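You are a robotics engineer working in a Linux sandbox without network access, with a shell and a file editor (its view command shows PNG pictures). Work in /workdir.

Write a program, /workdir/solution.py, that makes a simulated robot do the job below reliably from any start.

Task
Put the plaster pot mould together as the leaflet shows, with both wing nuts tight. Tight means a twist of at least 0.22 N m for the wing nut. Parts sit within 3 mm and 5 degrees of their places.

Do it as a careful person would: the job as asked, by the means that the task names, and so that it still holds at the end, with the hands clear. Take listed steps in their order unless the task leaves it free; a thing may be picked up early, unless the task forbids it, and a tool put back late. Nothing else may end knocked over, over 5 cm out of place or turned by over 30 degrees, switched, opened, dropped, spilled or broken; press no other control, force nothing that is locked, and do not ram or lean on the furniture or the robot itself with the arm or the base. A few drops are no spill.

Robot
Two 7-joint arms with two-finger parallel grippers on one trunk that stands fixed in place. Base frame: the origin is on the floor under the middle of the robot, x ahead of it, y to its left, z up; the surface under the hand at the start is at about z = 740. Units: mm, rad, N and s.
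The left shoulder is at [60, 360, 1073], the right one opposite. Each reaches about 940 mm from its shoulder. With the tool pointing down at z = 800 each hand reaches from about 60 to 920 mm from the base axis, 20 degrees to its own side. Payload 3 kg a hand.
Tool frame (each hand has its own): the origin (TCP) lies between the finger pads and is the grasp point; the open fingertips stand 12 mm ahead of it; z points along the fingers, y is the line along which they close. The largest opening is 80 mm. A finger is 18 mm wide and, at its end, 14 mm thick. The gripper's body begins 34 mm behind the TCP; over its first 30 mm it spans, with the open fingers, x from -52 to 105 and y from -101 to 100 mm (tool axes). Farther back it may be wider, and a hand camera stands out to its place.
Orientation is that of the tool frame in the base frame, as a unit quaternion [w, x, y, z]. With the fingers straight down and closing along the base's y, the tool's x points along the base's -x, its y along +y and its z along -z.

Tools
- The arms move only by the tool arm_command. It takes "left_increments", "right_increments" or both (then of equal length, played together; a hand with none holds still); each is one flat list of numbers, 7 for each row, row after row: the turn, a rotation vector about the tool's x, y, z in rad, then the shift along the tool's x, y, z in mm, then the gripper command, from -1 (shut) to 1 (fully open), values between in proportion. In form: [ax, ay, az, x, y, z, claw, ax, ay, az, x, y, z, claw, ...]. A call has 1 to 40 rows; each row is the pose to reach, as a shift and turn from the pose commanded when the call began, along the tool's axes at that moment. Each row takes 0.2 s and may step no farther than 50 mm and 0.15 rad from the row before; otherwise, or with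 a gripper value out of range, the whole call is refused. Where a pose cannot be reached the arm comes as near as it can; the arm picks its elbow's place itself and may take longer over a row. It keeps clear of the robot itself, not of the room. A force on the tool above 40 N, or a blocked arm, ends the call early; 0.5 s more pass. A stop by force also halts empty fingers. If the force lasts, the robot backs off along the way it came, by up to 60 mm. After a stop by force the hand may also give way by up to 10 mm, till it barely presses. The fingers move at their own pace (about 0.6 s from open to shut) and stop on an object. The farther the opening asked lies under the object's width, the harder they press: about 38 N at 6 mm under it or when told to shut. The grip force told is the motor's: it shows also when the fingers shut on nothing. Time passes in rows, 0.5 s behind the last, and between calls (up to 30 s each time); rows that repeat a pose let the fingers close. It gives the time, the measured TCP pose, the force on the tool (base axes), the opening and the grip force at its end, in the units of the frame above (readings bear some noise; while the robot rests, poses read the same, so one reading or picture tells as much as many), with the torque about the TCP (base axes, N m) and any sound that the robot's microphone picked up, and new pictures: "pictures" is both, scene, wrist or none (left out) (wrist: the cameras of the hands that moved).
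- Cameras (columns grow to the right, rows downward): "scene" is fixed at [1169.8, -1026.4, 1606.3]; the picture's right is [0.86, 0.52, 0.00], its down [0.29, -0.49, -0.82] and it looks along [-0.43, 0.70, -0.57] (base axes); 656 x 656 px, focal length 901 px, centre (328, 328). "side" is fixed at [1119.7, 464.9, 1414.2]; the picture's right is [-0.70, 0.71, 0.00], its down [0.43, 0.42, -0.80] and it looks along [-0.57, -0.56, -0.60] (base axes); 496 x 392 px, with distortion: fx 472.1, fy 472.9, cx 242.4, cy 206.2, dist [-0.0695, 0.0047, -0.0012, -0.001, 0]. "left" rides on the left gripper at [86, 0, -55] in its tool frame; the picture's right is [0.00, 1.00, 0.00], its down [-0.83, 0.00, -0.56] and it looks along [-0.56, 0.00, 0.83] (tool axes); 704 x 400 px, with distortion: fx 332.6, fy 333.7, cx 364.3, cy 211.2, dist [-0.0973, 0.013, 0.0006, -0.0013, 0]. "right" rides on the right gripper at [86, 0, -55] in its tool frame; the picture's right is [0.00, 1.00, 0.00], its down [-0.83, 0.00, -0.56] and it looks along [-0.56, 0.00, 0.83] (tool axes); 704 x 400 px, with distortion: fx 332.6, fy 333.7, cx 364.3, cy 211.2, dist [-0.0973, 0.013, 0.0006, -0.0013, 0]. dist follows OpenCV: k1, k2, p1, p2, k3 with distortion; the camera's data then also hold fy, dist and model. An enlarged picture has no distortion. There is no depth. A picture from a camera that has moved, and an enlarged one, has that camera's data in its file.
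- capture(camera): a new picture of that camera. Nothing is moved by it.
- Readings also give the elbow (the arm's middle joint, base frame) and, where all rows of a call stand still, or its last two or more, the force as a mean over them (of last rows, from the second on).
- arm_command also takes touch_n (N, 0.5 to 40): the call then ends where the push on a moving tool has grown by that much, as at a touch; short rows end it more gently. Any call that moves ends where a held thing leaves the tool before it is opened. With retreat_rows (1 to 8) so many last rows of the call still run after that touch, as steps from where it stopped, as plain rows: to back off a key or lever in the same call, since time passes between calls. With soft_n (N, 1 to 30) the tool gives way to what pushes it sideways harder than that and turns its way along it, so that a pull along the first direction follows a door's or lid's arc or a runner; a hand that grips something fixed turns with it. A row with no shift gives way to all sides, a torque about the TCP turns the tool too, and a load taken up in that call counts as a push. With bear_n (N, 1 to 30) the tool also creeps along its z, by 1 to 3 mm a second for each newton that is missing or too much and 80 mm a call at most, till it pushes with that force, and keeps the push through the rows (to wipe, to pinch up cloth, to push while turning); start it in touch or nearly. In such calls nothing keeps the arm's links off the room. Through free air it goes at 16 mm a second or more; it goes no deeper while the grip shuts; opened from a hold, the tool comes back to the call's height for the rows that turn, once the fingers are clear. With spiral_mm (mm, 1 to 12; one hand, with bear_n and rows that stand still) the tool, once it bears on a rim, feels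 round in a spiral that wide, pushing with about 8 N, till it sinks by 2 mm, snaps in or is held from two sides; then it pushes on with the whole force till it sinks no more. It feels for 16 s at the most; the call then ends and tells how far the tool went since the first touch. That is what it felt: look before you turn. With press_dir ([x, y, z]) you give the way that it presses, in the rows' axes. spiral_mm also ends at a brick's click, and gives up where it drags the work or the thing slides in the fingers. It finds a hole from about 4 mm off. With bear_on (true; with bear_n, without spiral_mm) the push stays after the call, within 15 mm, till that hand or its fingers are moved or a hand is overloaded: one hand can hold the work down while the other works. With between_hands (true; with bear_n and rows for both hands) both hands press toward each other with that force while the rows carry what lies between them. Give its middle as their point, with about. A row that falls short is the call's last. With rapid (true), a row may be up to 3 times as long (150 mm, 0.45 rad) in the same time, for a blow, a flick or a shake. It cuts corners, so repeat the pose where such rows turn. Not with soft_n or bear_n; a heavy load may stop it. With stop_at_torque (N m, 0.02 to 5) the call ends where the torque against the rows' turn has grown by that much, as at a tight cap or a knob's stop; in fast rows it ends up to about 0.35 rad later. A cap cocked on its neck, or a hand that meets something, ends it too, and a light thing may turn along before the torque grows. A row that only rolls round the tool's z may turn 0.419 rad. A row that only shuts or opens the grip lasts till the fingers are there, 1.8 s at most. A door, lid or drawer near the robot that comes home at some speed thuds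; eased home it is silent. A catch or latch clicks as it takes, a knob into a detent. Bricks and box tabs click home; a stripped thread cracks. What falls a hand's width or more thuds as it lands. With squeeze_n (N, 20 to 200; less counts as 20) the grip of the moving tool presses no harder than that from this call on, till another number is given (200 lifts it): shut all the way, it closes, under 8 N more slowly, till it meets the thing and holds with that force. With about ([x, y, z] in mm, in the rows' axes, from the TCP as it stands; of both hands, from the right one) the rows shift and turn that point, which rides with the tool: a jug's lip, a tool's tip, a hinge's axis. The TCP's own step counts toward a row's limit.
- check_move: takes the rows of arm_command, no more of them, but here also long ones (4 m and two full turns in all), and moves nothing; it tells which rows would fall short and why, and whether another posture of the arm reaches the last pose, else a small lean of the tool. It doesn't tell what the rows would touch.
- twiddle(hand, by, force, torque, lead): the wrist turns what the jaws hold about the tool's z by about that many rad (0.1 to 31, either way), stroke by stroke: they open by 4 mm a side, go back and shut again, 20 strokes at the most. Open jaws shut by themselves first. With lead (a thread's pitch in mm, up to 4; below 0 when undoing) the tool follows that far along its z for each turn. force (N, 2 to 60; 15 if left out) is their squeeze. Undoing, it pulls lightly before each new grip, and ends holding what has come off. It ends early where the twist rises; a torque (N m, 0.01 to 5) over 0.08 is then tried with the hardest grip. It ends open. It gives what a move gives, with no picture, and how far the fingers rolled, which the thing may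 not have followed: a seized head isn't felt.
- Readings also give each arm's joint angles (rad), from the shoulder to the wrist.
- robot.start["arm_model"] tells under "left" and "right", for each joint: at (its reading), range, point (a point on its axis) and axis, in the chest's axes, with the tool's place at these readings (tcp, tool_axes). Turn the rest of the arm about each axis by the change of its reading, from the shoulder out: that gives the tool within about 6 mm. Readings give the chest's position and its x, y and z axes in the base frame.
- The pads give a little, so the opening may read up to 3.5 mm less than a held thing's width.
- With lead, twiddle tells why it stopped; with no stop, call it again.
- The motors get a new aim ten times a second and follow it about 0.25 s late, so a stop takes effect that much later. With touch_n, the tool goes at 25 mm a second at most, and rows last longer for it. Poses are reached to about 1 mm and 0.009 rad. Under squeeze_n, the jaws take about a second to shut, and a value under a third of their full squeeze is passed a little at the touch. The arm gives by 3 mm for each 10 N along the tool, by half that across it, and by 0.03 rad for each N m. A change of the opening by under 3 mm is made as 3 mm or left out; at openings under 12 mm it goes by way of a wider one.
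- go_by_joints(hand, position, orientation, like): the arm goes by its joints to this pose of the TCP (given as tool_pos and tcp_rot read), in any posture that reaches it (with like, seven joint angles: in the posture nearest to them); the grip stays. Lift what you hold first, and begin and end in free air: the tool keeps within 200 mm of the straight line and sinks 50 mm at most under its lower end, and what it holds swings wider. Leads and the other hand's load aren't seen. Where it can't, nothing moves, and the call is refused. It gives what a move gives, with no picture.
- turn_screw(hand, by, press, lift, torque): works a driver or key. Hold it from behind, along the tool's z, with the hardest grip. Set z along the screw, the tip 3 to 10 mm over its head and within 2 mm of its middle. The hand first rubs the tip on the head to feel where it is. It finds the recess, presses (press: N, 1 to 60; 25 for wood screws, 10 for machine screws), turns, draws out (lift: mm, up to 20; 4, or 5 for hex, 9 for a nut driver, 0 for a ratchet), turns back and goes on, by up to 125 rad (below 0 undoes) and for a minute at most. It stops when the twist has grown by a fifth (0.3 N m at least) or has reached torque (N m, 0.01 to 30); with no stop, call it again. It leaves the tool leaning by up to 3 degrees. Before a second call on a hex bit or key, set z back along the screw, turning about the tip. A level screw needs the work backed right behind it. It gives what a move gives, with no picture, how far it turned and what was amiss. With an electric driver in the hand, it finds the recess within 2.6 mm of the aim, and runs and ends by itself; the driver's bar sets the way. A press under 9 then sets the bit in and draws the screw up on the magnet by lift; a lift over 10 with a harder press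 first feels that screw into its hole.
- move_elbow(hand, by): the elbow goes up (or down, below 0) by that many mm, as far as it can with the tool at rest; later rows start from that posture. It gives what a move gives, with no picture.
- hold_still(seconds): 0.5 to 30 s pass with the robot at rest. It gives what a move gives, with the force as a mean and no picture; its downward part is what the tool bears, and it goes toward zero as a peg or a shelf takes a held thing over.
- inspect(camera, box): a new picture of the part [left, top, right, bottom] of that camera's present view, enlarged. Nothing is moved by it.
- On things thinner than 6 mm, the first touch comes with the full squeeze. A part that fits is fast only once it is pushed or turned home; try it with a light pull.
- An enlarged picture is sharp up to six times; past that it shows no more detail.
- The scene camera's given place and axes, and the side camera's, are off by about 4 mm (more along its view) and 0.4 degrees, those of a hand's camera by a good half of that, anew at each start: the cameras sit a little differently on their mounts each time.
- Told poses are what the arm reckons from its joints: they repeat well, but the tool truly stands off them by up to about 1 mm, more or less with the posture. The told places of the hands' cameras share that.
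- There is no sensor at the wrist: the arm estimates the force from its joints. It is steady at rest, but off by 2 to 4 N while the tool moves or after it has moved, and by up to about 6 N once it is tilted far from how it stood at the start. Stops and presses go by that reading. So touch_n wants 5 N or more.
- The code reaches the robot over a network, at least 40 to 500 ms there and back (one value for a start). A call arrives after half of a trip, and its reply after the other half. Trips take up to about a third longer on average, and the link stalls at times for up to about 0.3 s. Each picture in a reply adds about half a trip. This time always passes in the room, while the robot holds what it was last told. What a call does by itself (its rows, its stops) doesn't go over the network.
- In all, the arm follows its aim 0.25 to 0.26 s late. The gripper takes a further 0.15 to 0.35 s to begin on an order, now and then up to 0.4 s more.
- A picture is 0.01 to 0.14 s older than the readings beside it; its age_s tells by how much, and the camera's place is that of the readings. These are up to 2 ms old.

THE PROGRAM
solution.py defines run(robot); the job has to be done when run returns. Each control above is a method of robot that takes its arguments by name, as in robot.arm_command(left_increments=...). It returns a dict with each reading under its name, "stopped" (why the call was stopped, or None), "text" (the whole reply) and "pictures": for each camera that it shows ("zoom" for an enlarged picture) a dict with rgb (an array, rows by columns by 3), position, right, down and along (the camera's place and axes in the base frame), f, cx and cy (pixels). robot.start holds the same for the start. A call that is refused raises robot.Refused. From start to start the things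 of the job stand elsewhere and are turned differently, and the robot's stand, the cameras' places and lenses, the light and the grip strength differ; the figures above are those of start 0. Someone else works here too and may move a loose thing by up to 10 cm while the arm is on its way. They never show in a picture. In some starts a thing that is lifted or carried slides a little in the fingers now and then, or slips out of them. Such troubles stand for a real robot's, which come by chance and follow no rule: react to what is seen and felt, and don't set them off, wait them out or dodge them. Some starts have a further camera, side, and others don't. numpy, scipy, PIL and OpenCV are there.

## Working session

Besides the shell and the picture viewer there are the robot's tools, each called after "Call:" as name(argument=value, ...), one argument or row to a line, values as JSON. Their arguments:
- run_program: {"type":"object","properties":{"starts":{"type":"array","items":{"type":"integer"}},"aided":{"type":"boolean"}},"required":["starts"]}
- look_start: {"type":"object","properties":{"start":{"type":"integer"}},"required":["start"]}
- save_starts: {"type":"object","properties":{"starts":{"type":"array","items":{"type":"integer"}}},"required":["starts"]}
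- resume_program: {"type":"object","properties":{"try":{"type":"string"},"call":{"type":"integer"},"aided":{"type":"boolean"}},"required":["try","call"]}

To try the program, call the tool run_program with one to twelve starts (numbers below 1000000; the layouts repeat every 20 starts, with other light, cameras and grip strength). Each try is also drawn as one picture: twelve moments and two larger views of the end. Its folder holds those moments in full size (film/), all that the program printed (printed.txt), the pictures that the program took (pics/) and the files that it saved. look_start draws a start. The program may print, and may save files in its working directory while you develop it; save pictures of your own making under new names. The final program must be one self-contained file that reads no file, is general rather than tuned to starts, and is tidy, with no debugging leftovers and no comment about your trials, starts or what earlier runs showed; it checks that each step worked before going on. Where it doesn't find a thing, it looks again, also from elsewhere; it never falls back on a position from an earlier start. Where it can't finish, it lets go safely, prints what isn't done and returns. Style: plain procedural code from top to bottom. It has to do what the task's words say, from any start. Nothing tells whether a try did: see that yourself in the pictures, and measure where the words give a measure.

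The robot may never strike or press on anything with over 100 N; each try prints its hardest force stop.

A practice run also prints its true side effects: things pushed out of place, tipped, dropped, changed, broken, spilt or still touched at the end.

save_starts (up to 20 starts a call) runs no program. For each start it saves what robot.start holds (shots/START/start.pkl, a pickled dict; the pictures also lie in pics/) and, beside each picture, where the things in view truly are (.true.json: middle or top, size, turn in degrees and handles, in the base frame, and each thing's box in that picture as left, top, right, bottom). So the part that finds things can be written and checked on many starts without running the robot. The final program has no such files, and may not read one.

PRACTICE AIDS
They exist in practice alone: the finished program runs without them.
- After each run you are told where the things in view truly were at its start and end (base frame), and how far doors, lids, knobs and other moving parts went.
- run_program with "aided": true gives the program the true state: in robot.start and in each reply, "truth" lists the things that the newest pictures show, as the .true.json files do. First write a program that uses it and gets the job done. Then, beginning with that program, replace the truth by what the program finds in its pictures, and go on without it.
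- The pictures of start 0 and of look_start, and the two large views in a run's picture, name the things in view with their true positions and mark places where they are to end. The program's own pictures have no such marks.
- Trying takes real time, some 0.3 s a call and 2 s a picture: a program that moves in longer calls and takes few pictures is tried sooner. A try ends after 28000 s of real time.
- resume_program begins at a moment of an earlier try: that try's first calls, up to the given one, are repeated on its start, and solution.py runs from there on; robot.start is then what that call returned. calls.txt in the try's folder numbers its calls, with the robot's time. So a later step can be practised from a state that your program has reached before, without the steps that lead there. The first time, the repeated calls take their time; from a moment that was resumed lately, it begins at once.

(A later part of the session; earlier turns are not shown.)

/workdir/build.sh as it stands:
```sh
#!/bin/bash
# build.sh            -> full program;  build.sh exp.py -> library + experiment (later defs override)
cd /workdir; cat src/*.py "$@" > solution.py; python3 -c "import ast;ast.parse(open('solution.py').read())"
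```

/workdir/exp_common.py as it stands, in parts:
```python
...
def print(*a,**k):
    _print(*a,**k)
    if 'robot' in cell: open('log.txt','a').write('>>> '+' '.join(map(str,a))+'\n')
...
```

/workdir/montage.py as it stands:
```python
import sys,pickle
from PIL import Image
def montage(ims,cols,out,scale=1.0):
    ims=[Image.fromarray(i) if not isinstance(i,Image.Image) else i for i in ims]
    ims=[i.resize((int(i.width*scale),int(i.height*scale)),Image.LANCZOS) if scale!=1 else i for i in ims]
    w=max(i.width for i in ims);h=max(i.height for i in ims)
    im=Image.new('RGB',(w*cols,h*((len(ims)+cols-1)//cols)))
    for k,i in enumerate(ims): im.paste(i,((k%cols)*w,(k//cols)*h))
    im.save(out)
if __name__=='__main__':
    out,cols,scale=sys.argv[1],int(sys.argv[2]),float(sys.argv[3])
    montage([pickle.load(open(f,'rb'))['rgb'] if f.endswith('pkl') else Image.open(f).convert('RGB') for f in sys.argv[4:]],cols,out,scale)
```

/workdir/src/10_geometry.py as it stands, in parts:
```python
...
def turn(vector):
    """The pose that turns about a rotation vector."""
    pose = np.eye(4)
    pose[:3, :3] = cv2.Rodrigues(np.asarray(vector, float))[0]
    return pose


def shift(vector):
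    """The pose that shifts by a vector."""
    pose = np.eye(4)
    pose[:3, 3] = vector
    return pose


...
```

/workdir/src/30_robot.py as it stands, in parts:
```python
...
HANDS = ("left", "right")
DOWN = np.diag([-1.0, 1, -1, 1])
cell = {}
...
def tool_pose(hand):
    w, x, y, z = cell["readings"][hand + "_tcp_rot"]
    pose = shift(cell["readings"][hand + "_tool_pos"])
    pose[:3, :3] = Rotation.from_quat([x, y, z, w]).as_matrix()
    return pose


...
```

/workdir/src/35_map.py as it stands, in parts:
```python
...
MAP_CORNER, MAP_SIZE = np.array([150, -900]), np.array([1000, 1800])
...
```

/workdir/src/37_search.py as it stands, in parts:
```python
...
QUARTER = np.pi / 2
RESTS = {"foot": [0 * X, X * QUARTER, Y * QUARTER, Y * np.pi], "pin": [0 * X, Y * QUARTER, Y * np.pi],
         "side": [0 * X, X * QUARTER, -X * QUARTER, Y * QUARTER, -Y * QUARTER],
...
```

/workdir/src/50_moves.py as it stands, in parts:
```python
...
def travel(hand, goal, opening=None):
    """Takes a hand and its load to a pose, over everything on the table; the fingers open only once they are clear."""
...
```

Call:
run_program(
  starts=[1,4,9],
)

```text
start 1: the program ran to its end; ended at 581 s after 293 calls; force stops 1, the hardest at 40 N; side effects: none; picture: runs/019_start1/film.png
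truly, at the start (base frame, mm): mould base middle [630.0, 0.0, 794.0], turned 89.0 degrees; plaster foot piece middle [594.0, -240.0, 763.0], turned 89.0 degrees; drain pin middle [637.0, -361.0, 755.0], turned -99.0 degrees; plaster side piece middle [488.0, -269.0, 775.0], turned -100.0 degrees; drain pin middle [714.0, -332.0, 755.0], turned 25.0 degrees; plaster side piece middle [611.0, 288.0, 775.0], turned 98.0 degrees; pouring plate middle [531.0, 277.0, 767.0], turned 98.0 degrees; wing nut middle [674.0, 215.0, 760.0], turned -156.0 degrees; wing nut middle [667.0, 275.0, 760.0], turned -109.0 degrees; ware board middle [606.0, 288.0, 750.0], turned 98.0 degrees; leaflet middle [316.0, -41.0, 873.0], turned 91.0 degrees; ware board middle [589.0, -240.0, 752.0], turned 89.0 degrees; tea towel middle [617.0, 554.0, 758.0], its own corners [[624.0, 540.0, 741.0], [670.0, 646.0, 745.0], [662.0, 639.0, 754.0], [509.0, 478.0, 741.0]], 30% lying open
truly, at the end (base frame, mm): mould base middle [630.0, 0.0, 794.0], turned 89.0 degrees; plaster foot piece middle [541.0, -413.0, 798.0], turned 90.0 degrees; drain pin middle [637.0, -361.0, 755.0], turned -99.0 degrees; plaster side piece middle [488.0, -269.0, 775.0], turned -100.0 degrees; drain pin middle [714.0, -332.0, 755.0], turned 25.0 degrees; plaster side piece middle [611.0, 288.0, 775.0], turned 98.0 degrees; pouring plate middle [531.0, 277.0, 767.0], turned 98.0 degrees; wing nut middle [674.0, 215.0, 760.0], turned -156.0 degrees; wing nut middle [667.0, 275.0, 760.0], turned -109.0 degrees; tea towel middle [617.0, 554.0, 758.0], its own corners [[624.0, 540.0, 741.0], [670.0, 646.0, 745.0], [662.0, 639.0, 754.0], [509.0, 478.0, 741.0]], 30% lying open; ware board middle [606.0, 288.0, 750.0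], turned 98.0 degrees
Trying again: the hand met something on its way.
Trying again: the hand met something on its way.
Trying again: the right hand didn't get where it was sent.
Stopped, because it went wrong too often. Not done: foot, pin, pin, side, side, plate, nut, nut, tightening.

start 4: the program ran to its end; ended at 252 s after 114 calls; force stops 0; side effects: none; picture: runs/019_start4/film.png
truly, at the start (base frame, mm): mould base middle [656.0, 71.0, 794.0], turned 11.0 degrees; plaster foot piece middle [649.0, 396.0, 763.0], turned -47.0 degrees; drain pin middle [554.0, 365.0, 764.0], turned 10.0 degrees; plaster side piece middle [762.0, 374.0, 775.0], turned -113.0 degrees; drain pin middle [529.0, 256.0, 755.0], turned -146.0 degrees; plaster side piece middle [574.0, -246.0, 775.0], turned -9.0 degrees; pouring plate middle [722.0, -170.0, 767.0], turned -78.0 degrees; wing nut middle [575.0, -134.0, 760.0], turned 106.0 degrees; wing nut middle [616.0, -347.0, 751.0], turned 83.0 degrees; ware board middle [648.0, -185.0, 750.0], turned -78.0 degrees; ware board middle [660.0, 300.0, 752.0], turned -90.0 degrees; tea towel middle [633.0, -504.0, 758.0], its own corners [[626.0, -491.0, 741.0], [580.0, -596.0, 745.0], [589.0, -589.0, 754.0], [741.0, -428.0, 741.0]], 30% lying open; leaflet middle [924.0, -20.0, 873.0], turned -92.0 degrees
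truly, at the end (base frame, mm): mould base middle [656.0, 71.0, 794.0], turned 11.0 degrees; plaster foot piece middle [451.0, -3.0, 798.0], turned -90.0 degrees; drain pin middle [554.0, 365.0, 764.0], turned 10.0 degrees; plaster side piece middle [762.0, 374.0, 775.0], turned -113.0 degrees; drain pin middle [529.0, 256.0, 755.0], turned -146.0 degrees; plaster side piece middle [574.0, -246.0, 775.0], turned -9.0 degrees; pouring plate middle [722.0, -170.0, 767.0], turned -78.0 degrees; wing nut middle [575.0, -134.0, 760.0], turned 106.0 degrees; wing nut middle [616.0, -347.0, 751.0], turned 83.0 degrees; ware board middle [648.0, -185.0, 750.0], turned -78.0 degrees; ware board middle [660.0, 300.0, 752.0], turned -90.0 degrees; tea towel middle [633.0, -504.0, 758.0], its own corners [[626.0, -491.0, 741.0], [580.0, -596.0, 745.0], [589.0, -589.0, 754.0], [741.0, -428.0, 741.0]], 30% lying open; pink mailer left inner wall middle [410.0, -693.0, 741.0], turned to 0.0 degrees (shut 90.0, open 0.0); pink mailer left wall top middle [410.0, -728.0, 741.0], turned to 0.0 degrees (shut 90.0, open 0.0); pink mailer left outer wall middle [410.0, -764.0, 741.0], turned to -0.0 degrees (shut 90.0, open 0.0); pink mailer left back ear middle [495.0, -776.0, 741.0], turned to 0.0 degrees (shut 90.0, open 0.0)
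truly, parts that move: pink mailer left inner wall turns from 90 (shut) to 0 (open) degrees: 0 at the start, 0 to 0 on the way, 0 at the end; pink mailer left wall top turns from 90 (shut) to 0 (open) degrees: 0 at the start, 0 to 0 on the way, 0 at the end; pink mailer left outer wall turns from 90 (shut) to 0 (open) degrees: -0 at the start, -0 to -0 on the way, -0 at the end; pink mailer left back ear turns from 90 (shut) to 0 (open) degrees: 0 at the start, 0 to 0 on the way, 0 at the end
Trying again: the left hand didn't get where it was sent.
Trying again: the left hand didn't get where it was sent.
Trying again: the left hand didn't get where it was sent.
Trying again: the left hand didn't get where it was sent.
Trying again: the left hand didn't get where it was sent.
Trying again: the left hand didn't get where it was sent.
Trying again: the left hand didn't get where it was sent.
Stopped, because it went wrong too often. Not done: foot, pin, pin, side, side, plate, nut, nut, tightening.
While clearing the hands: the left hand didn't get where it was sent.

start 9: the program ran to its end; ended at 520 s after 265 calls; force stops 0; side effects: none; picture: runs/019_start9/film.png
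truly, at the start (base frame, mm): mould base middle [610.0, 20.0, 794.0], turned 151.0 degrees; plaster foot piece middle [657.0, 289.0, 763.0], turned -93.0 degrees; drain pin middle [562.0, 369.0, 764.0], turned 82.0 degrees; plaster side piece middle [742.0, 257.0, 775.0], turned -102.0 degrees; drain pin middle [556.0, 239.0, 764.0], turned -164.0 degrees; plaster side piece middle [645.0, -229.0, 775.0], turned -92.0 degrees; pouring plate middle [725.0, -231.0, 767.0], turned -92.0 degrees; wing nut middle [586.0, -256.0, 760.0], turned -10.0 degrees; wing nut middle [529.0, -328.0, 760.0], turned 49.0 degrees; ware board middle [650.0, -229.0, 750.0], turned -92.0 degrees; ware board middle [662.0, 289.0, 752.0], turned -93.0 degrees; tea towel middle [633.0, -504.0, 758.0], its own corners [[626.0, -491.0, 741.0], [580.0, -596.0, 745.0], [589.0, -589.0, 754.0], [741.0, -428.0, 741.0]], 30% lying open; leaflet middle [912.0, 20.0, 873.0], turned -87.0 degrees
truly, at the end (base frame, mm): mould base middle [610.0, 20.0, 794.0], turned 151.0 degrees; plaster foot piece middle [450.0, 391.0, 754.0], turned -59.0 degrees; drain pin middle [562.0, 369.0, 764.0], turned 82.0 degrees; plaster side piece middle [742.0, 257.0, 775.0], turned -102.0 degrees; drain pin middle [556.0, 239.0, 764.0], turned -164.0 degrees; plaster side piece middle [645.0, -229.0, 775.0], turned -92.0 degrees; pouring plate middle [725.0, -231.0, 767.0], turned -92.0 degrees; wing nut middle [586.0, -256.0, 760.0], turned -10.0 degrees; wing nut middle [529.0, -328.0, 760.0], turned 49.0 degrees; tea towel middle [633.0, -504.0, 758.0], its own corners [[626.0, -491.0, 741.0], [580.0, -596.0, 745.0], [589.0, -589.0, 754.0], [741.0, -428.0, 741.0]], 30% lying open; pink mailer left inner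 wall middle [410.0, -693.0, 741.0], turned to 0.0 degrees (shut 90.0, open 0.0); pink mailer left wall top middle [410.0, -728.0, 741.0], turned to 0.0 degrees (shut 90.0, open 0.0); pink mailer left outer wall middle [410.0, -764.0, 741.0], turned to -0.0 degrees (shut 90.0, open 0.0); pink mailer left back ear middle [495.0, -776.0, 741.0], turned to 0.0 degrees (shut 90.0, open 0.0); ware board middle [662.0, 289.0, 752.0], turned -93.0 degrees
truly, parts that move: pink mailer left inner wall turns from 90 (shut) to 0 (open) degrees: 0 at the start, 0 to 0 on the way, 0 at the end; pink mailer left wall top turns from 90 (shut) to 0 (open) degrees: 0 at the start, 0 to 0 on the way, 0 at the end; pink mailer left outer wall turns from 90 (shut) to 0 (open) degrees: -0 at the start, -0 to -0 on the way, -0 at the end; pink mailer left back ear turns from 90 (shut) to 0 (open) degrees: 0 at the start, 0 to 0 on the way, 0 at the end
Stopped, because it went wrong too often. Not done: foot, pin, pin, side, side, plate, nut, nut, tightening.
```

```bash
cd /workdir; for s in 9 4; do echo == $s; sed -n 1,42p runs/019_start$s/log.txt | cut -c1-210; done; echo; sed -n 16,36p runs/019_start1/log.txt | cut -c1-210
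```

```text
== 9
1 t6 calibrate q 0.82
2 t29 calibrate q 0.82
3 t45 survey rail board [ 649.13 -228.1 740. ] yaw -91.6 lean 0.4 merit 1.63
4 t45 survey block board [662.24 287.52 740. ] yaw -93.4 lean 0.1 merit 1.73
5 t45 survey base [609.03 20.11 740. ] yaw 150.9 lean 0.1 merit 1.7
6 t45 survey plate [ 723.68 -230.36 760.6 ] yaw -91.3 lean 0.7 merit 1.85
7 t45 survey leaflet [911.56 20.25 740. ] yaw -86.9 lean 0.2 merit 1.28
8 t45 survey foot [656.98 288.21 769.93] yaw 86.6 lean 178.6 merit 2.09
9 t45 survey side [728.09 259.17 748.47] yaw -102.7 lean 0.3 merit 1.92
10 t45 survey side [ 629.64 -227.75 749.18] yaw -91.5 lean 0.5 merit 1.78
11 t45 survey pin [562.57 368.33 747.57] yaw 138.5 lean 0.4 merit 1.36
12 t45 survey pin [555.46 237.46 747.8 ] yaw -124.4 lean 0.4 merit 1.22
13 t45 survey nut [ 585.04 -254.67 748.38] yaw 170.8 lean 0.5 merit 1.43
14 t45 survey nut [ 528.42 -326.86 749.15] yaw 49.8 lean 0.6 merit 1.33
15 t83 close base [608.33 20.66 739.84] yaw 150.9 lean 0.4 merit inf shown 0.55
16 t83 checkpoint advance calls 36
17 t99 close foot [656.4 288.64 770.56] yaw -93.4 lean 179.9 merit 1.8 shown 0.83
18 t99 plan l w58 g[-34. 0. 6.] pitch -30>60 roll -1.0>-0.3 stop [450. 376. 798.] lean 90
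19 t110 refit foot [656.49 288.2 770.24] yaw -93.5 lean 179.8 q 0.91 by [ 0.08 -0.44 -0.32] all [0.91]
20 t118 gripped p [658.6 322.2 765.1] F [ 0.2 -0.2 1.8] Tz -0.01 gap 57.9 short 0.52 width 58
21 t124 refit foot [450.58 375.15 823.86] yaw 168.9 lean 89.9 q 0.86 by [-0.01 0.17 0.13] all [0.86 0.57 0.86 0.18]
22 t131 down foot [449.95 376.35 797.46] yaw 41.1 lean 89.9 p [449.8 381.3 831.4] F [ 1.5 -0.6 0.6] Tz 0.37 gap 58.0 short 2.47
23 t134 checkpoint advance calls 58
24 t144 close foot [450.24 396.98 797.33] yaw -111.9 lean 89.9 merit 1.81 shown 0.81
25 t144 plan l w58 g[-2. 0. 17.] pitch 60>-30 roll -0.3>-0.6 stop [450. 390. 740.] lean 0
26 t152 refit foot [450.23 397.77 797.46] yaw -118.4 lean 89.7 q 0.91 by [-0.01 0.79 -0.56] all [0.91]
27 t160 gripped p [450.4 380.8 799.9] F [ 1.9 -0.8 -0.4] Tz 0.39 gap 58.0 short 0.38 width 58
28 t166 refit foot [450.17 389.14 765.1 ] yaw -60.0 lean 0.8 q 0.89 by [ 0.23 -0.02 -0.32] all [0.89 0.12 0.89 0.09]
29 t173 down foot [449.67 390.28 738.91] yaw -59.7 lean 0.2 p [448.3 392.5 756.2] F [ 0.6 0.3 -1.3] Tz -0.03 gap 58.0 short 1.96
30 t177 checkpoint advance calls 79
31 t185 close foot [449.24 390.67 761.76] yaw -59.7 lean 179.6 merit 1.77 shown 0.82
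32 t185 plan l w58 g[-5. 0. 6.] pitch 37>-52 roll -0.0>-0.1 stop [450. -86. 798.] lean 90
33 t196 refit foot [449.29 391.15 761.54] yaw 120.4 lean 179.6 q 0.97 by [ 0.05 0.48 -0.21] all [0.97]
34 t204 gripped p [451.7 387.1 755.3] F [ 1.8 -1.2 -1.1] Tz 0.17 gap 58.0 short 0.25 width 58
35 t211 refit foot [450.8 -86.94 821.86] yaw 99.5 lean 90.3 q 0.88 by [ 0.15 -0.22 -0.08] all [0.88 0.42 0.88 0.47]
36 t218 down foot [449.31 -85.77 797.62] yaw -28.7 lean 89.9 p [449.2 -91.8 802.4] F [0.6 1. 1.3] Tz -0.05 gap 58.0 short 2.76
37 t221 checkpoint advance calls 100
38 t231 close foot [ 449.03 -106.66 797.58] yaw -138.4 lean 90.1 merit 1.74 shown 0.62
39 t231 plan l w58 g[-3. 0. 16.] pitch -53>38 roll -0.1>-0.8 stop [450. 290. 740.] lean 0
40 t237 refit foot [ 449.59 -107.85 797.64] yaw -59.2 lean 90.1 q 0.72 by [ 0.56 -1.19 -0.5 ] all [0.72]
41 t245 gripped p [449.5 -91.2 800.9] F [1. 1.9 0.9] Tz -0.08 gap 58.1 short 0.23 width 58
42 t251 refit foot [450.92 289.94 763.98] yaw 60.0 lean 0.4 q 0.87 by [ 0.07 0.14 -0.07] all [0.87 0.87 0.87 0.87]
== 4
1 t6 calibrate q 0.8
2 t29 calibrate q 0.84
3 t46 survey rail board [ 648.2 -184.58 740. ] yaw -78.3 lean 0.6 merit 1.55
4 t46 survey block board [661.05 299.81 740. ] yaw -90.0 lean 0.1 merit 1.75
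5 t46 survey base [656.25 71.09 740. ] yaw 11.3 lean 0.1 merit 1.8
6 t46 survey plate [ 721.65 -169.43 760.17] yaw -78.3 lean 0.5 merit 1.93
7 t46 survey leaflet [924.33 -20.58 740. ] yaw -91.9 lean 0.0 merit 1.27
8 t46 survey foot [649.72 395.62 770.99] yaw -46.2 lean 178.9 merit 2.09
9 t46 survey side [ 571.4 -258.97 747.39] yaw -8.7 lean 0.1 merit 1.99
10 t46 survey side [749.75 379.43 748.27] yaw -112.6 lean 0.2 merit 1.89
11 t46 survey pin [554.75 364.74 748.37] yaw -179.9 lean 0.5 merit 1.41
12 t46 survey pin [529.45 255.58 738.77] yaw 110.8 lean 0.2 merit 1.33
13 t46 survey nut [ 615.9 -345.88 738.15] yaw -96.8 lean 1.9 merit 1.47
14 t46 survey nut [ 575.04 -133.6 748.34] yaw -74.8 lean 1.6 merit 1.44
15 t83 close base [656.07 70.95 738.77] yaw 11.5 lean 0.1 merit inf shown 0.74
16 t83 checkpoint advance calls 36
17 t98 close foot [648.82 395.76 770.74] yaw 133.3 lean 179.8 merit 1.86 shown 0.89
18 t98 plan l w58 g[-34. 0. 6.] pitch -30>60 roll -0.3>-0.2 stop [450. 326. 798.] lean 90
19 t108 refit foot [649.27 395.62 770.5 ] yaw -46.7 lean 179.8 q 0.83 by [ 0.45 -0.14 -0.23] all [0.83]
20 t116 gripped p [625.9 420.4 765.3] F [ 0.7 0. -0.5] Tz -0.14 gap 57.9 short 0.51 width 58
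21 t123 refit foot [449.48 325.63 822.87] yaw 139.2 lean 89.9 q 0.87 by [-0.13 0.07 -0.06] all [0.87 0.6 0.87 0.19]
22 t130 down foot [450.63 326.25 797.27] yaw 130.1 lean 89.9 p [450.7 331.3 831.4] F [ 2. 1.4 -3.3] Tz 0.04 gap 57.9 short 2.39
23 t133 checkpoint advance calls 58
24 t144 close foot [450.82 347.21 797.21] yaw -52.2 lean 89.8 merit 1.85 shown 0.88
25 t152 plan r w58 g[-3. 0. 16.] pitch -52>38 roll 0.2>-1.4 stop [450. 60. 740.] lean 0
26 t159 refit foot [450.82 348.57 797.7 ] yaw -51.0 lean 89.9 q 0.71 by [ 0.01 1.35 -0.36] all [0.71]
27 t165 gripped p [450.8 332.3 800.5] F [ 0.4 0.3 -2.1] Tz -0.01 gap 57.9 short 0.27 width 58
28 t172 refit foot [449.8 60.47 765.23] yaw -0.1 lean 0.2 q 0.82 by [0.15 0.09 0.4 ] all [0.82 0.82 0.82 0.82]
29 t180 down foot [450.4 60.57 739.43] yaw -0.1 lean 0.2 p [447.5 60.5 755.3] F [0. 1.8 0.2] Tz -0.14 gap 57.9 short 2.55
30 t183 checkpoint advance calls 78
31 t193 close foot [450. 60.07 761.58] yaw -0.1 lean 180.0 merit 1.91 shown 0.9
32 t206 plan l w58 g[-5. 0. 6.] pitch 38>-52 roll -1.6>-0.2 stop [450. 4. 798.] lean 90
33 t214 refit foot [449.77 60.34 761.45] yaw -0.2 lean 179.9 q 0.97 by [-0.23 0.27 -0.13] all [0.97]
34 t223 gripped p [444.9 60.5 755.2] F [-0.2 0.5 -0.2] Tz -0.11 gap 57.9 short 0.83 width 58
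35 t230 refit foot [450.51 3.14 823.32] yaw -47.1 lean 89.5 q 0.91 by [-0.07 -0.39 -0.19] all [0.91 0.65 0.91 0.55]
36 t237 down foot [450.78 3.97 797.55] yaw -86.6 lean 89.8 p [450.7 -1.9 802.6] F [ 1.2 -1.6 0.6] Tz -0.22 gap 57.9 short 2.69
37 t240 checkpoint advance calls 100
38 t243 travel p [457.5 -1.6 917.7] F [-0.5 -0.9 -0.8] Tz -0.10 gap 78.1 goal [464.98 -0.71 948.67] stopped None
>>> Trying again: the left hand didn't get where it was sent.
39 t243 checkpoint advance calls 101
40 t244 travel p [459.9 0.8 918.7] F [-1.3 -0.2 0.7] Tz -0.04 gap 78.1 goal [ 702.27 98.8 1033.58] stopped None
>>> Trying again: the left hand didn't get where it was sent.

16 t81 checkpoint advance calls 36
17 t91 close foot [ 593.89 -240.43 770.48] yaw 88.9 lean 179.8 merit 1.81 shown 0.86
18 t91 plan r w58 g[-34. 0. 6.] pitch 30>-60 roll -0.3>-2.1 stop [ 552. -427. 798.] lean 90
19 t98 refit foot [ 594.4 -240.87 770.24] yaw -91.1 lean 179.8 q 0.97 by [ 0.51 -0.45 -0.24] all [0.97]
20 t106 gripped p [ 595.3 -207.3 765. ] F [-1.9 2.3 3.7] Tz 0.03 gap 58.0 short 0.76 width 58
21 t113 refit foot [ 552.44 -427.02 822.21] yaw -156.8 lean 89.8 q 0.81 by [-0.26 0.39 -0.19] all [0.81 0.39 0.8 0.19]
22 t120 down foot [ 552.46 -427.07 797.31] yaw -170.4 lean 89.7 p [ 548.4 -424.7 831.1] F [-0.3 -0.4 0.6] Tz 0.40 gap 58.0 short 2.45
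23 t123 checkpoint advance calls 57
24 t134 close foot [ 533.64 -416.86 797.34] yaw 153.1 lean 90.2 merit 1.64 shown 0.79
25 t134 plan r w58 g[-3. 0. 16.] pitch -53>38 roll -2.1>1.5 stop [ 540. -420. 740.] lean 0
26 t141 refit foot [ 533.14 -416.33 797.3 ] yaw 102.2 lean 90.1 q 0.68 by [-0.5 0.53 -0.77] all [0.68]
27 t149 gripped p [ 547.4 -424.4 801. ] F [ 0. -1.5 -0.8] Tz 0.24 gap 58.0 short 0.34 width 58
28 t158 refit foot [ 539.74 -419.5 765.59] yaw 120.0 lean 0.3 q 0.86 by [-0.12 -0.17 0.35] all [0.86 0.85 0.86 0.85]
29 t166 down foot [ 539.61 -420.46 738.88] yaw 120.1 lean 0.1 p [ 541.5 -423.6 754.9] F [-0.8 0.7 2.9] Tz 0.17 gap 58.0 short 1.97
30 t170 checkpoint advance calls 79
31 t179 close foot [ 539.59 -420.87 761.52] yaw 120.2 lean 179.9 merit 1.79 shown 0.77
32 t179 plan r w58 g[-5. 0. 6.] pitch 38>-52 roll 1.5>1.3 stop [ 528. -413. 798.] lean 90
33 t190 refit foot [ 539.76 -420.63 761.35] yaw 120.1 lean 179.9 q 0.97 by [ 0.17 0.24 -0.17] all [0.97]
34 t198 gripped p [ 542.4 -424. 755.2] F [-1.4 -0.6 0. ] Tz 0.04 gap 58.0 short 0.94 width 58
35 t204 refit foot [ 528.31 -412.56 822.54] yaw -94.2 lean 89.8 q 0.88 by [ 0.52 0.25 -0.23] all [0.87 0.75 0.88 0.53]
>>> Trying again: the hand met something on its way.
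```

```bash
cd /workdir; sed -i 's/"foot": \[0 \* X, X \* QUARTER, Y \* QUARTER, Y \* np.pi\]/"foot": [0 * X, X * QUARTER, Y * QUARTER]/' src/37_search.py; sed -n 36,200p runs/019_start1/log.txt | grep -B3 -A2 ">>>" | cut -c1-200 | head -50; ls runs/019_start4/film runs/019_start1/film; sed -n 74,80p runs/019_start1/calls.txt; sed -n 96,103p runs/019_start1/calls.txt
```

```text
>>> Trying again: the hand met something on its way.
36 t214 refit foot [ 539.65 -421.48 787.04] yaw 120.4 lean 179.8 q 0.97 by [-0.01 0.04 -0. ] all [0.97 0.96 0.97 0.96]
37 t220 down foot [ 539.17 -421.27 761.14] yaw 120.3 lean 179.9 p [ 541.5 -425.1 755.3] F [-1.8 -2.4 0.3] Tz 0.05 gap 58.0 short 2.67
--
41 t255 refit foot [ 539.52 -421.19 761.17] yaw 120.3 lean 179.8 q 0.97 by [ 0.14 0.09 -0.1 ] all [0.97]
42 t263 gripped p [ 541.4 -425.6 754.9] F [-0.4 -0.4 0.1] Tz 0.25 gap 58.0 short 0.68 width 58
43 t269 refit foot [ 528.3 -414.09 822.51] yaw -136.5 lean 90.0 q 0.88 by [-0.19 -0.68 -0.13] all [0.88 0.35 0.88 0.59]
>>> Trying again: the hand met something on its way.
44 t276 refit foot [ 538.8 -421.83 785.69] yaw 120.8 lean 179.6 q 0.96 by [-0.05 0.01 -0.01] all [0.96 0.43 0.96 0.96]
45 t283 down foot [ 539.53 -421.53 761. ] yaw 120.6 lean 179.6 p [ 542.1 -425.7 754.9] F [ 1.1 -1.1 0.8] Tz 0.29 gap 58.0 short 2.73
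--
63 t411 refit foot [ 540.53 -419.98 761.16] yaw 120.1 lean 179.9 q 0.97 by [ 0.16 0.36 -0.13] all [0.97]
64 t419 gripped p [ 543.2 -424.1 755.6] F [-0.6 -1.7 3.2] Tz 0.16 gap 58.0 short 0.65 width 58
65 t424 travel p [ 533.6 -416.2 827.3] F [-1.3 4.2 -0.5] Tz -0.49 gap 58.0 goal [ 533.02 -415.69 827.91] stopped stopped in row 20 (right hand): the force on the tool passed its limit at 40 N (the rea
>>> Trying again: the right hand didn't get where it was sent.
66 t431 refit foot [ 540.06 -420.13 785.95] yaw 120.5 lean 179.6 q 0.97 by [0.07 0.17 0.11] all [0.97 0.43 0.97 0.96]
67 t438 down foot [ 540.71 -420.42 760.96] yaw 120.1 lean 179.8 p [ 543.3 -424.7 755.3] F [-1.5 -1.5 0.3] Tz 0.08 gap 58.0 short 2.71
--
86 t558 gripped p [ 536.2 -418.3 755. ] F [-1. 0.5 3. ] Tz -0.16 gap 58.0 short 0.43 width 58
87 t565 refit foot [ 540.35 -406.38 823.12] yaw -84.5 lean 89.7 q 0.85 by [ 0.1 -0.17 -0.14] all [0.85 0.07 0.85 0.05]
88 t572 down foot [ 540.37 -406.75 797.35] yaw 85.0 lean 90.1 p [ 540.3 -412.8 801.9] F [-0.6 2.5 1. ] Tz 0.02 gap 58.0 short 2.43
>>> Stopped, because it went wrong too often. Not done: foot, pin, pin, side, side, plate, nut, nut, tightening.
runs/019_start1/film:
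00_0s.png
01_25s.png
02_77s.png
03_106s.png
04_137s.png
05_168s.png
06_215s.png
07_256s.png
08_317s.png
09_400s.png
10_472s.png
11_581s.png

runs/019_start4/film:
00_0s.png
01_11s.png
02_29s.png
03_41s.png
04_88s.png
05_105s.png
06_125s.png
07_139s.png
08_172s.png
09_193s.png
10_230s.png
11_252s.png
74 158.4 s arm_command
75 158.5 s inspect
76 159.9 s arm_command
77 160.9 s arm_command
78 162.0 s arm_command
79 163.9 s arm_command
80 165.2 s arm_command
96 198.0 s arm_command
97 199.2 s arm_command
98 204.1 s arm_command
99 204.2 s inspect
100 205.6 s arm_command
101 206.6 s arm_command
102 207.7 s arm_command
103 208.8 s arm_command
```

View /workdir/runs/019_start4/film.png

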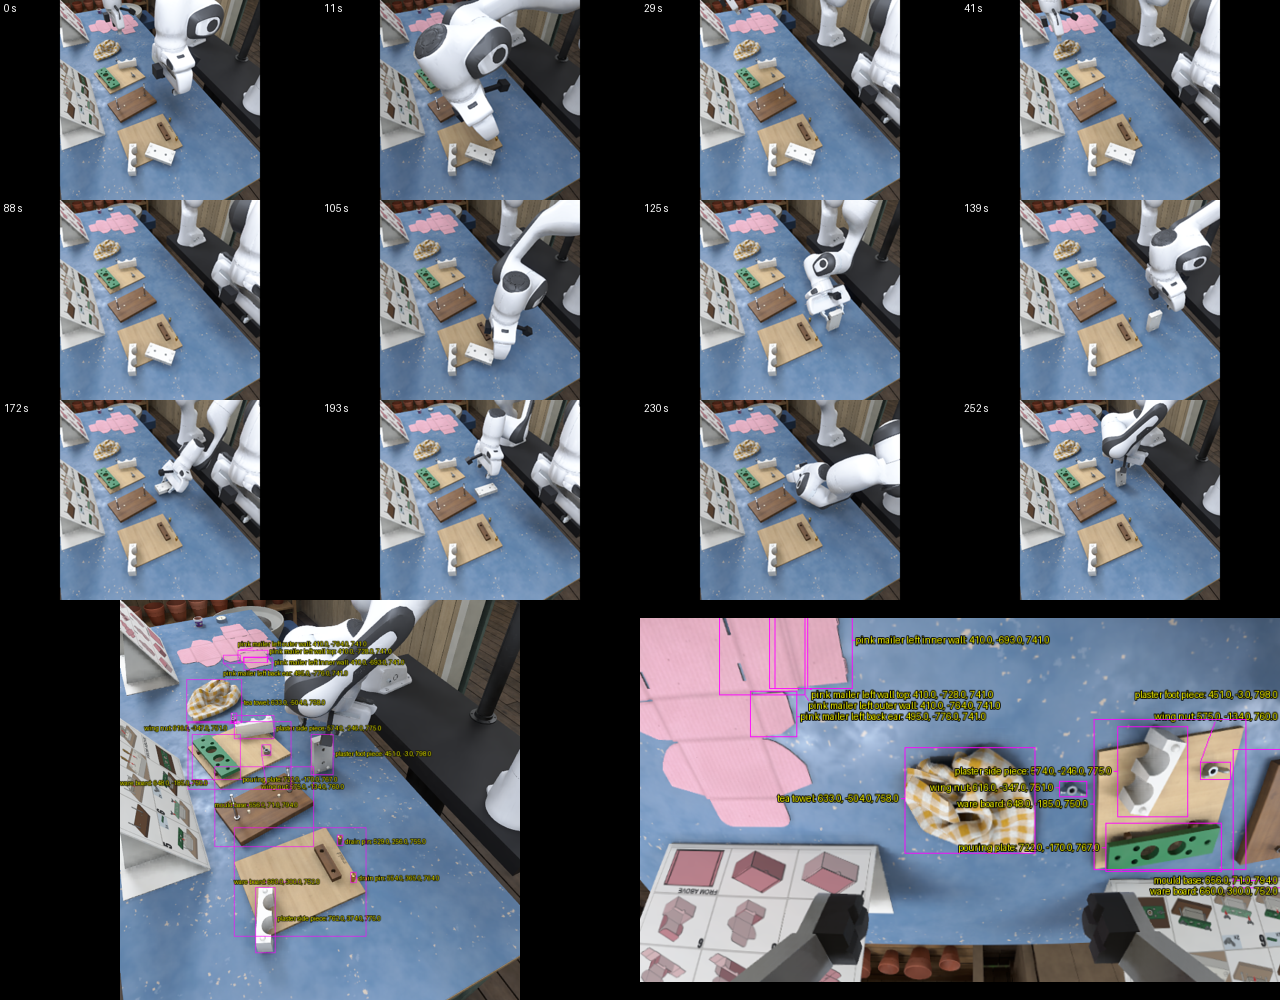

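```bash
cd /workdir; cat > exp6.py <<'E'
def run(robot):
    cell.update(robot=robot, readings=dict(robot.start), opening={hand: 80 for hand in HANDS}, busy="right", load=None,
                things=[], grips={}, tint={}, clutter=np.full(MAP_SIZE, 740, np.float32))
    pickle.dump(robot.start['arm_model'],open('arm.pkl','wb')); rec=[]
    h='left'
    def J(m):
        r=cell['readings']; rec.append((m,tool_pose(h),r[h+'_joint angles'],r[h+'_elbow'])); open('log.txt','a').write('%s q %s el %s\n'%(m,np.array(r[h+'_joint angles']),np.round(r[h+'_elbow'])))
    cell['clutter'][:]=800
    for P in ([450,0,930],[520,420,900],[720,200,900]):
        b=np.arctan2(P[1]-360,P[0]-60)
        for d in (0,90,180,270):
            H=shift(P)@turn(Z*(b-.785))@DOWN
            try:
                travel(h,H); J('%s up'%P)
                a=b+np.radians(d); T=shift(P)@turn(np.array([np.sin(a),-np.cos(a),0])*.9)@turn(Z*(b-.785))@DOWN
                travel(h,T); J('   points to %d'%d)
            except Setback as e: J('   FAIL %d'%d); open('log.txt','a').write(cell['readings']['text'][-500:]+'\n')
    pickle.dump(rec,open('rec.pkl','wb'))
E
./build.sh exp_common.py exp6.py
```

```text
(no output)
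```

Call:
run_program(
  starts=[9],
)

```text
start 9: the program ran to its end; ended at 73 s after 25 calls; force stops 0; side effects: none; picture: runs/020_start9/film.png
truly, at the start (base frame, mm): mould base middle [610.0, 20.0, 794.0], turned 151.0 degrees; plaster foot piece middle [657.0, 289.0, 763.0], turned -93.0 degrees; drain pin middle [562.0, 369.0, 764.0], turned 82.0 degrees; plaster side piece middle [742.0, 257.0, 775.0], turned -102.0 degrees; drain pin middle [556.0, 239.0, 764.0], turned -164.0 degrees; plaster side piece middle [645.0, -229.0, 775.0], turned -92.0 degrees; pouring plate middle [725.0, -231.0, 767.0], turned -92.0 degrees; wing nut middle [586.0, -256.0, 760.0], turned -10.0 degrees; wing nut middle [529.0, -328.0, 760.0], turned 49.0 degrees; ware board middle [650.0, -229.0, 750.0], turned -92.0 degrees; ware board middle [662.0, 289.0, 752.0], turned -93.0 degrees; tea towel middle [633.0, -504.0, 758.0], its own corners [[626.0, -491.0, 741.0], [580.0, -596.0, 745.0], [589.0, -589.0, 754.0], [741.0, -428.0, 741.0]], 30% lying open; leaflet middle [912.0, 20.0, 873.0], turned -87.0 degrees
truly, at the end (base frame, mm): mould base middle [610.0, 20.0, 794.0], turned 151.0 degrees; plaster foot piece middle [657.0, 289.0, 763.0], turned -93.0 degrees; drain pin middle [562.0, 369.0, 764.0], turned 82.0 degrees; plaster side piece middle [742.0, 257.0, 775.0], turned -102.0 degrees; drain pin middle [556.0, 239.0, 764.0], turned -164.0 degrees; plaster side piece middle [645.0, -229.0, 775.0], turned -92.0 degrees; pouring plate middle [725.0, -231.0, 767.0], turned -92.0 degrees; wing nut middle [586.0, -256.0, 760.0], turned -10.0 degrees; wing nut middle [529.0, -328.0, 760.0], turned 49.0 degrees; ware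 board middle [662.0, 289.0, 752.0], turned -93.0 degrees; leaflet middle [912.0, 20.0, 873.0], turned -87.0 degrees; tea towel middle [633.0, -504.0, 758.0], its own corners [[626.0, -491.0, 741.0], [580.0, -596.0, 745.0], [589.0, -589.0, 754.0], [741.0, -428.0, 741.0]], 30% lying open; pink mailer left inner wall middle [410.0, -693.0, 741.0], turned to 0.0 degrees (shut 90.0, open 0.0); pink mailer left wall top middle [410.0, -728.0, 741.0], turned to 0.0 degrees (shut 90.0, open 0.0); pink mailer left outer wall middle [410.0, -764.0, 741.0], turned to -0.0 degrees (shut 90.0, open 0.0); pink mailer left back ear middle [495.0, -776.0, 741.0], turned to 0.0 degrees (shut 90.0, open 0.0)
truly, parts that move: pink mailer left inner wall turns from 90 (shut) to 0 (open) degrees: 0 at the start, 0 to 0 on the way, 0 at the end; pink mailer left wall top turns from 90 (shut) to 0 (open) degrees: 0 at the start, 0 to 0 on the way, 0 at the end; pink mailer left outer wall turns from 90 (shut) to 0 (open) degrees: -0 at the start, -0 to -0 on the way, -0 at the end; pink mailer left back ear turns from 90 (shut) to 0 (open) degrees: 0 at the start, 0 to 0 on the way, 0 at the end
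```

```bash
cd /workdir; cut -c1-420 runs/020_start9/log.txt; python3 -c "
import pickle;a=pickle.load(open('runs/020_start9/arm.pkl','rb'));print(a.keys())
for h in ('left','right'):
  for k,v in a[h].items():
    if isinstance(v,list) and isinstance(v[0],dict):
      for j in v: print(j)
    else: print(k,v)"
```

```text
[450, 0, 930] up q [ 0.47  0.16  0.28  2.28 -0.07  0.71 -0.74] el [ 164.  282. 1373.]
   points to 0 q [-0.84  0.92  1.43  2.49 -2.44  0.6   0.89] el [ 292.  498. 1257.]
[450, 0, 930] up q [-0.59  0.79  1.42  2.2  -0.94  1.05 -0.15] el [ 298.  422. 1288.]
   points to 90 q [ 0.05  0.58  1.06  2.09 -1.28  1.58  0.2 ] el [ 262.  277. 1316.]
[450, 0, 930] up q [-0.59  0.76  1.42  2.21 -0.93  1.02 -0.17] el [ 294.  420. 1292.]
   points to 180 q [ 0.05  1.04  1.05  1.38 -0.54  2.07 -0.33] el [ 350.  275. 1197.]
[450, 0, 930] up q [-0.59  0.74  1.41  2.21 -0.91  1.01 -0.18] el [ 291.  416. 1297.]
   points to 270 q [-0.81  1.36  1.43  2.17 -0.56  0.97 -0.61] el [ 333.  530. 1128.]
[520, 420, 900] up q [-1.64  0.68  1.48  2.44 -0.94  0.9  -0.13] el [ 127.  570. 1314.]
   points to 0 q [-1.84  0.82  1.44  2.67 -2.65  0.6   1.11] el [  75.  612. 1280.]
[520, 420, 900] up q [-1.64  0.6   1.46  2.46 -0.87  0.82 -0.18] el [ 130.  550. 1329.]
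   points to 90 q [-0.85  0.44  1.04  2.31 -1.22  1.45  0.3 ] el [ 227.  443. 1341.]
[520, 420, 900] up q [-1.63  0.55  1.45  2.46 -0.82  0.78 -0.21] el [ 132.  538. 1337.]
   points to 180 q [-0.97  0.89  1.03  1.74 -0.47  1.86 -0.33] el [ 272.  546. 1238.]
[520, 420, 900] up q [-1.62  0.53  1.44  2.46 -0.8   0.77 -0.23] el [ 133.  533. 1340.]
   points to 270 q [-1.84  1.23  1.37  2.39 -0.48  0.85 -0.72] el [  58.  674. 1162.]
[720, 200, 900] up q [-0.55  0.91  1.01  1.63 -0.84  1.1  -0.33] el [ 332.  445. 1233.]
   points to 0 q [-0.65  0.77  0.87  1.92 -2.41  0.33  1.1 ] el [ 304.  466. 1262.]
[720, 200, 900] up q [-0.49  0.84  0.91  1.64 -0.73  1.05 -0.38] el [ 328.  429. 1247.]
   points to 90 q [ 0.05  0.83  0.54  1.49 -1.25  1.52 -0.02] el [ 338.  303. 1235.]
[720, 200, 900] up q [-0.49  0.83  0.91  1.64 -0.73  1.04 -0.38] el [ 327.  429. 1248.]
   points to 180 q [ 0.11  1.3   0.54  0.43 -0.47  2.05 -0.68] el [ 377.  283. 1089.]
[720, 200, 900] up q [-0.38  0.74  0.74  1.65 -0.59  0.98 -0.46] el [ 321.  403. 1264.]
   points to 270 q [-0.76  1.14  1.09  1.57 -0.07  1.03 -0.94] el [ 331.  515. 1169.]
dict_keys(['left', 'right'])
at [0.28641, -0.15376, 0.10734, 2.4398, 0.02199, 0.85539, 0.37717]
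range [[-2.86234, 2.86234], [-1.72788, 1.72788], [-2.86234, 2.86234], [0.10472, 3.03687], [-2.86234, 2.86234], [-0.57596, 3.12414], [-3.64774, 2.07694]]
point [[60.0, 360.0, 0.0], [60.0, 360.0, 0.0], [13.6, 373.7, 312.3], [88.8, 342.3, 324.8], [407.7, 213.7, 135.0], [407.7, 213.7, 135.0], [489.4, 181.2, 27.9]]
axis [[0.0, 0.0, -1.0], [0.2824, 0.9593, 0.0], [0.1469, -0.0432, -0.9882], [0.3824, 0.9238, 0.0164], [-0.7011, 0.2786, 0.6564], [0.3691, 0.9294, -0.0002], [0.0007, -0.0001, 1.0]]
slides [False, False, False, False, False, False, False]
tcp [489.4, 181.2, -72.1]
tool_axes [[-1.0, 0.0008, 0.0007], [0.0008, 1.0, 0.0001], [-0.0007, 0.0001, -1.0]]
at [0.16214, 0.06213, 0.0939, 2.10731, -0.00785, 0.97372, 0.25866]
range [[-2.86234, 2.86234], [-1.72788, 1.72788], [-2.86234, 2.86234], [0.10472, 3.03687], [-2.86234, 2.86234], [-0.57596, 3.12414], [-3.64774, 2.07694]]
point [[60.0, -360.0, 0.0], [60.0, -360.0, 0.0], [79.3, -356.8, 315.4], [159.0, -336.0, 310.3], [510.7, -243.0, 162.2], [510.7, -243.0, 162.2], [595.6, -220.5, 55.1]]
axis [[0.0, 0.0, 1.0], [-0.1615, 0.9869, 0.0], [0.0612, 0.01, 0.9981], [-0.2531, 0.9674, 0.0058], [0.7986, 0.2123, -0.5632], [-0.2574, 0.9663, -0.0006], [-0.001, -0.0009, -1.0]]
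slides [False, False, False, False, False, False, False]
tcp [595.5, -220.6, -44.9]
tool_axes [[-1.0, -0.0017, 0.001], [-0.0017, 1.0, -0.0009], [-0.001, -0.0009, -1.0]]
```

```bash
cd /workdir; python3 montage.py tmp/m.png 3 0.6 runs/019_start1/film/0[4-9]_*.png; cat runs/020_start9/log.txt >/dev/null; ls runs/019_start1/*.jpg | sed -n 12,24p
```

```text
runs/019_start1/n031_1_foot.jpg
runs/019_start1/n033_0_foot.jpg
runs/019_start1/n035_0_foot.jpg
runs/019_start1/n036_0_foot.jpg
runs/019_start1/n038_0_base.jpg
runs/019_start1/n038_1_base.jpg
runs/019_start1/n039_0_foot.jpg
runs/019_start1/n039_1_foot.jpg
runs/019_start1/n041_0_foot.jpg
runs/019_start1/n043_0_foot.jpg
runs/019_start1/n044_0_foot.jpg
runs/019_start1/n046_0_base.jpg
runs/019_start1/n046_1_base.jpg
```

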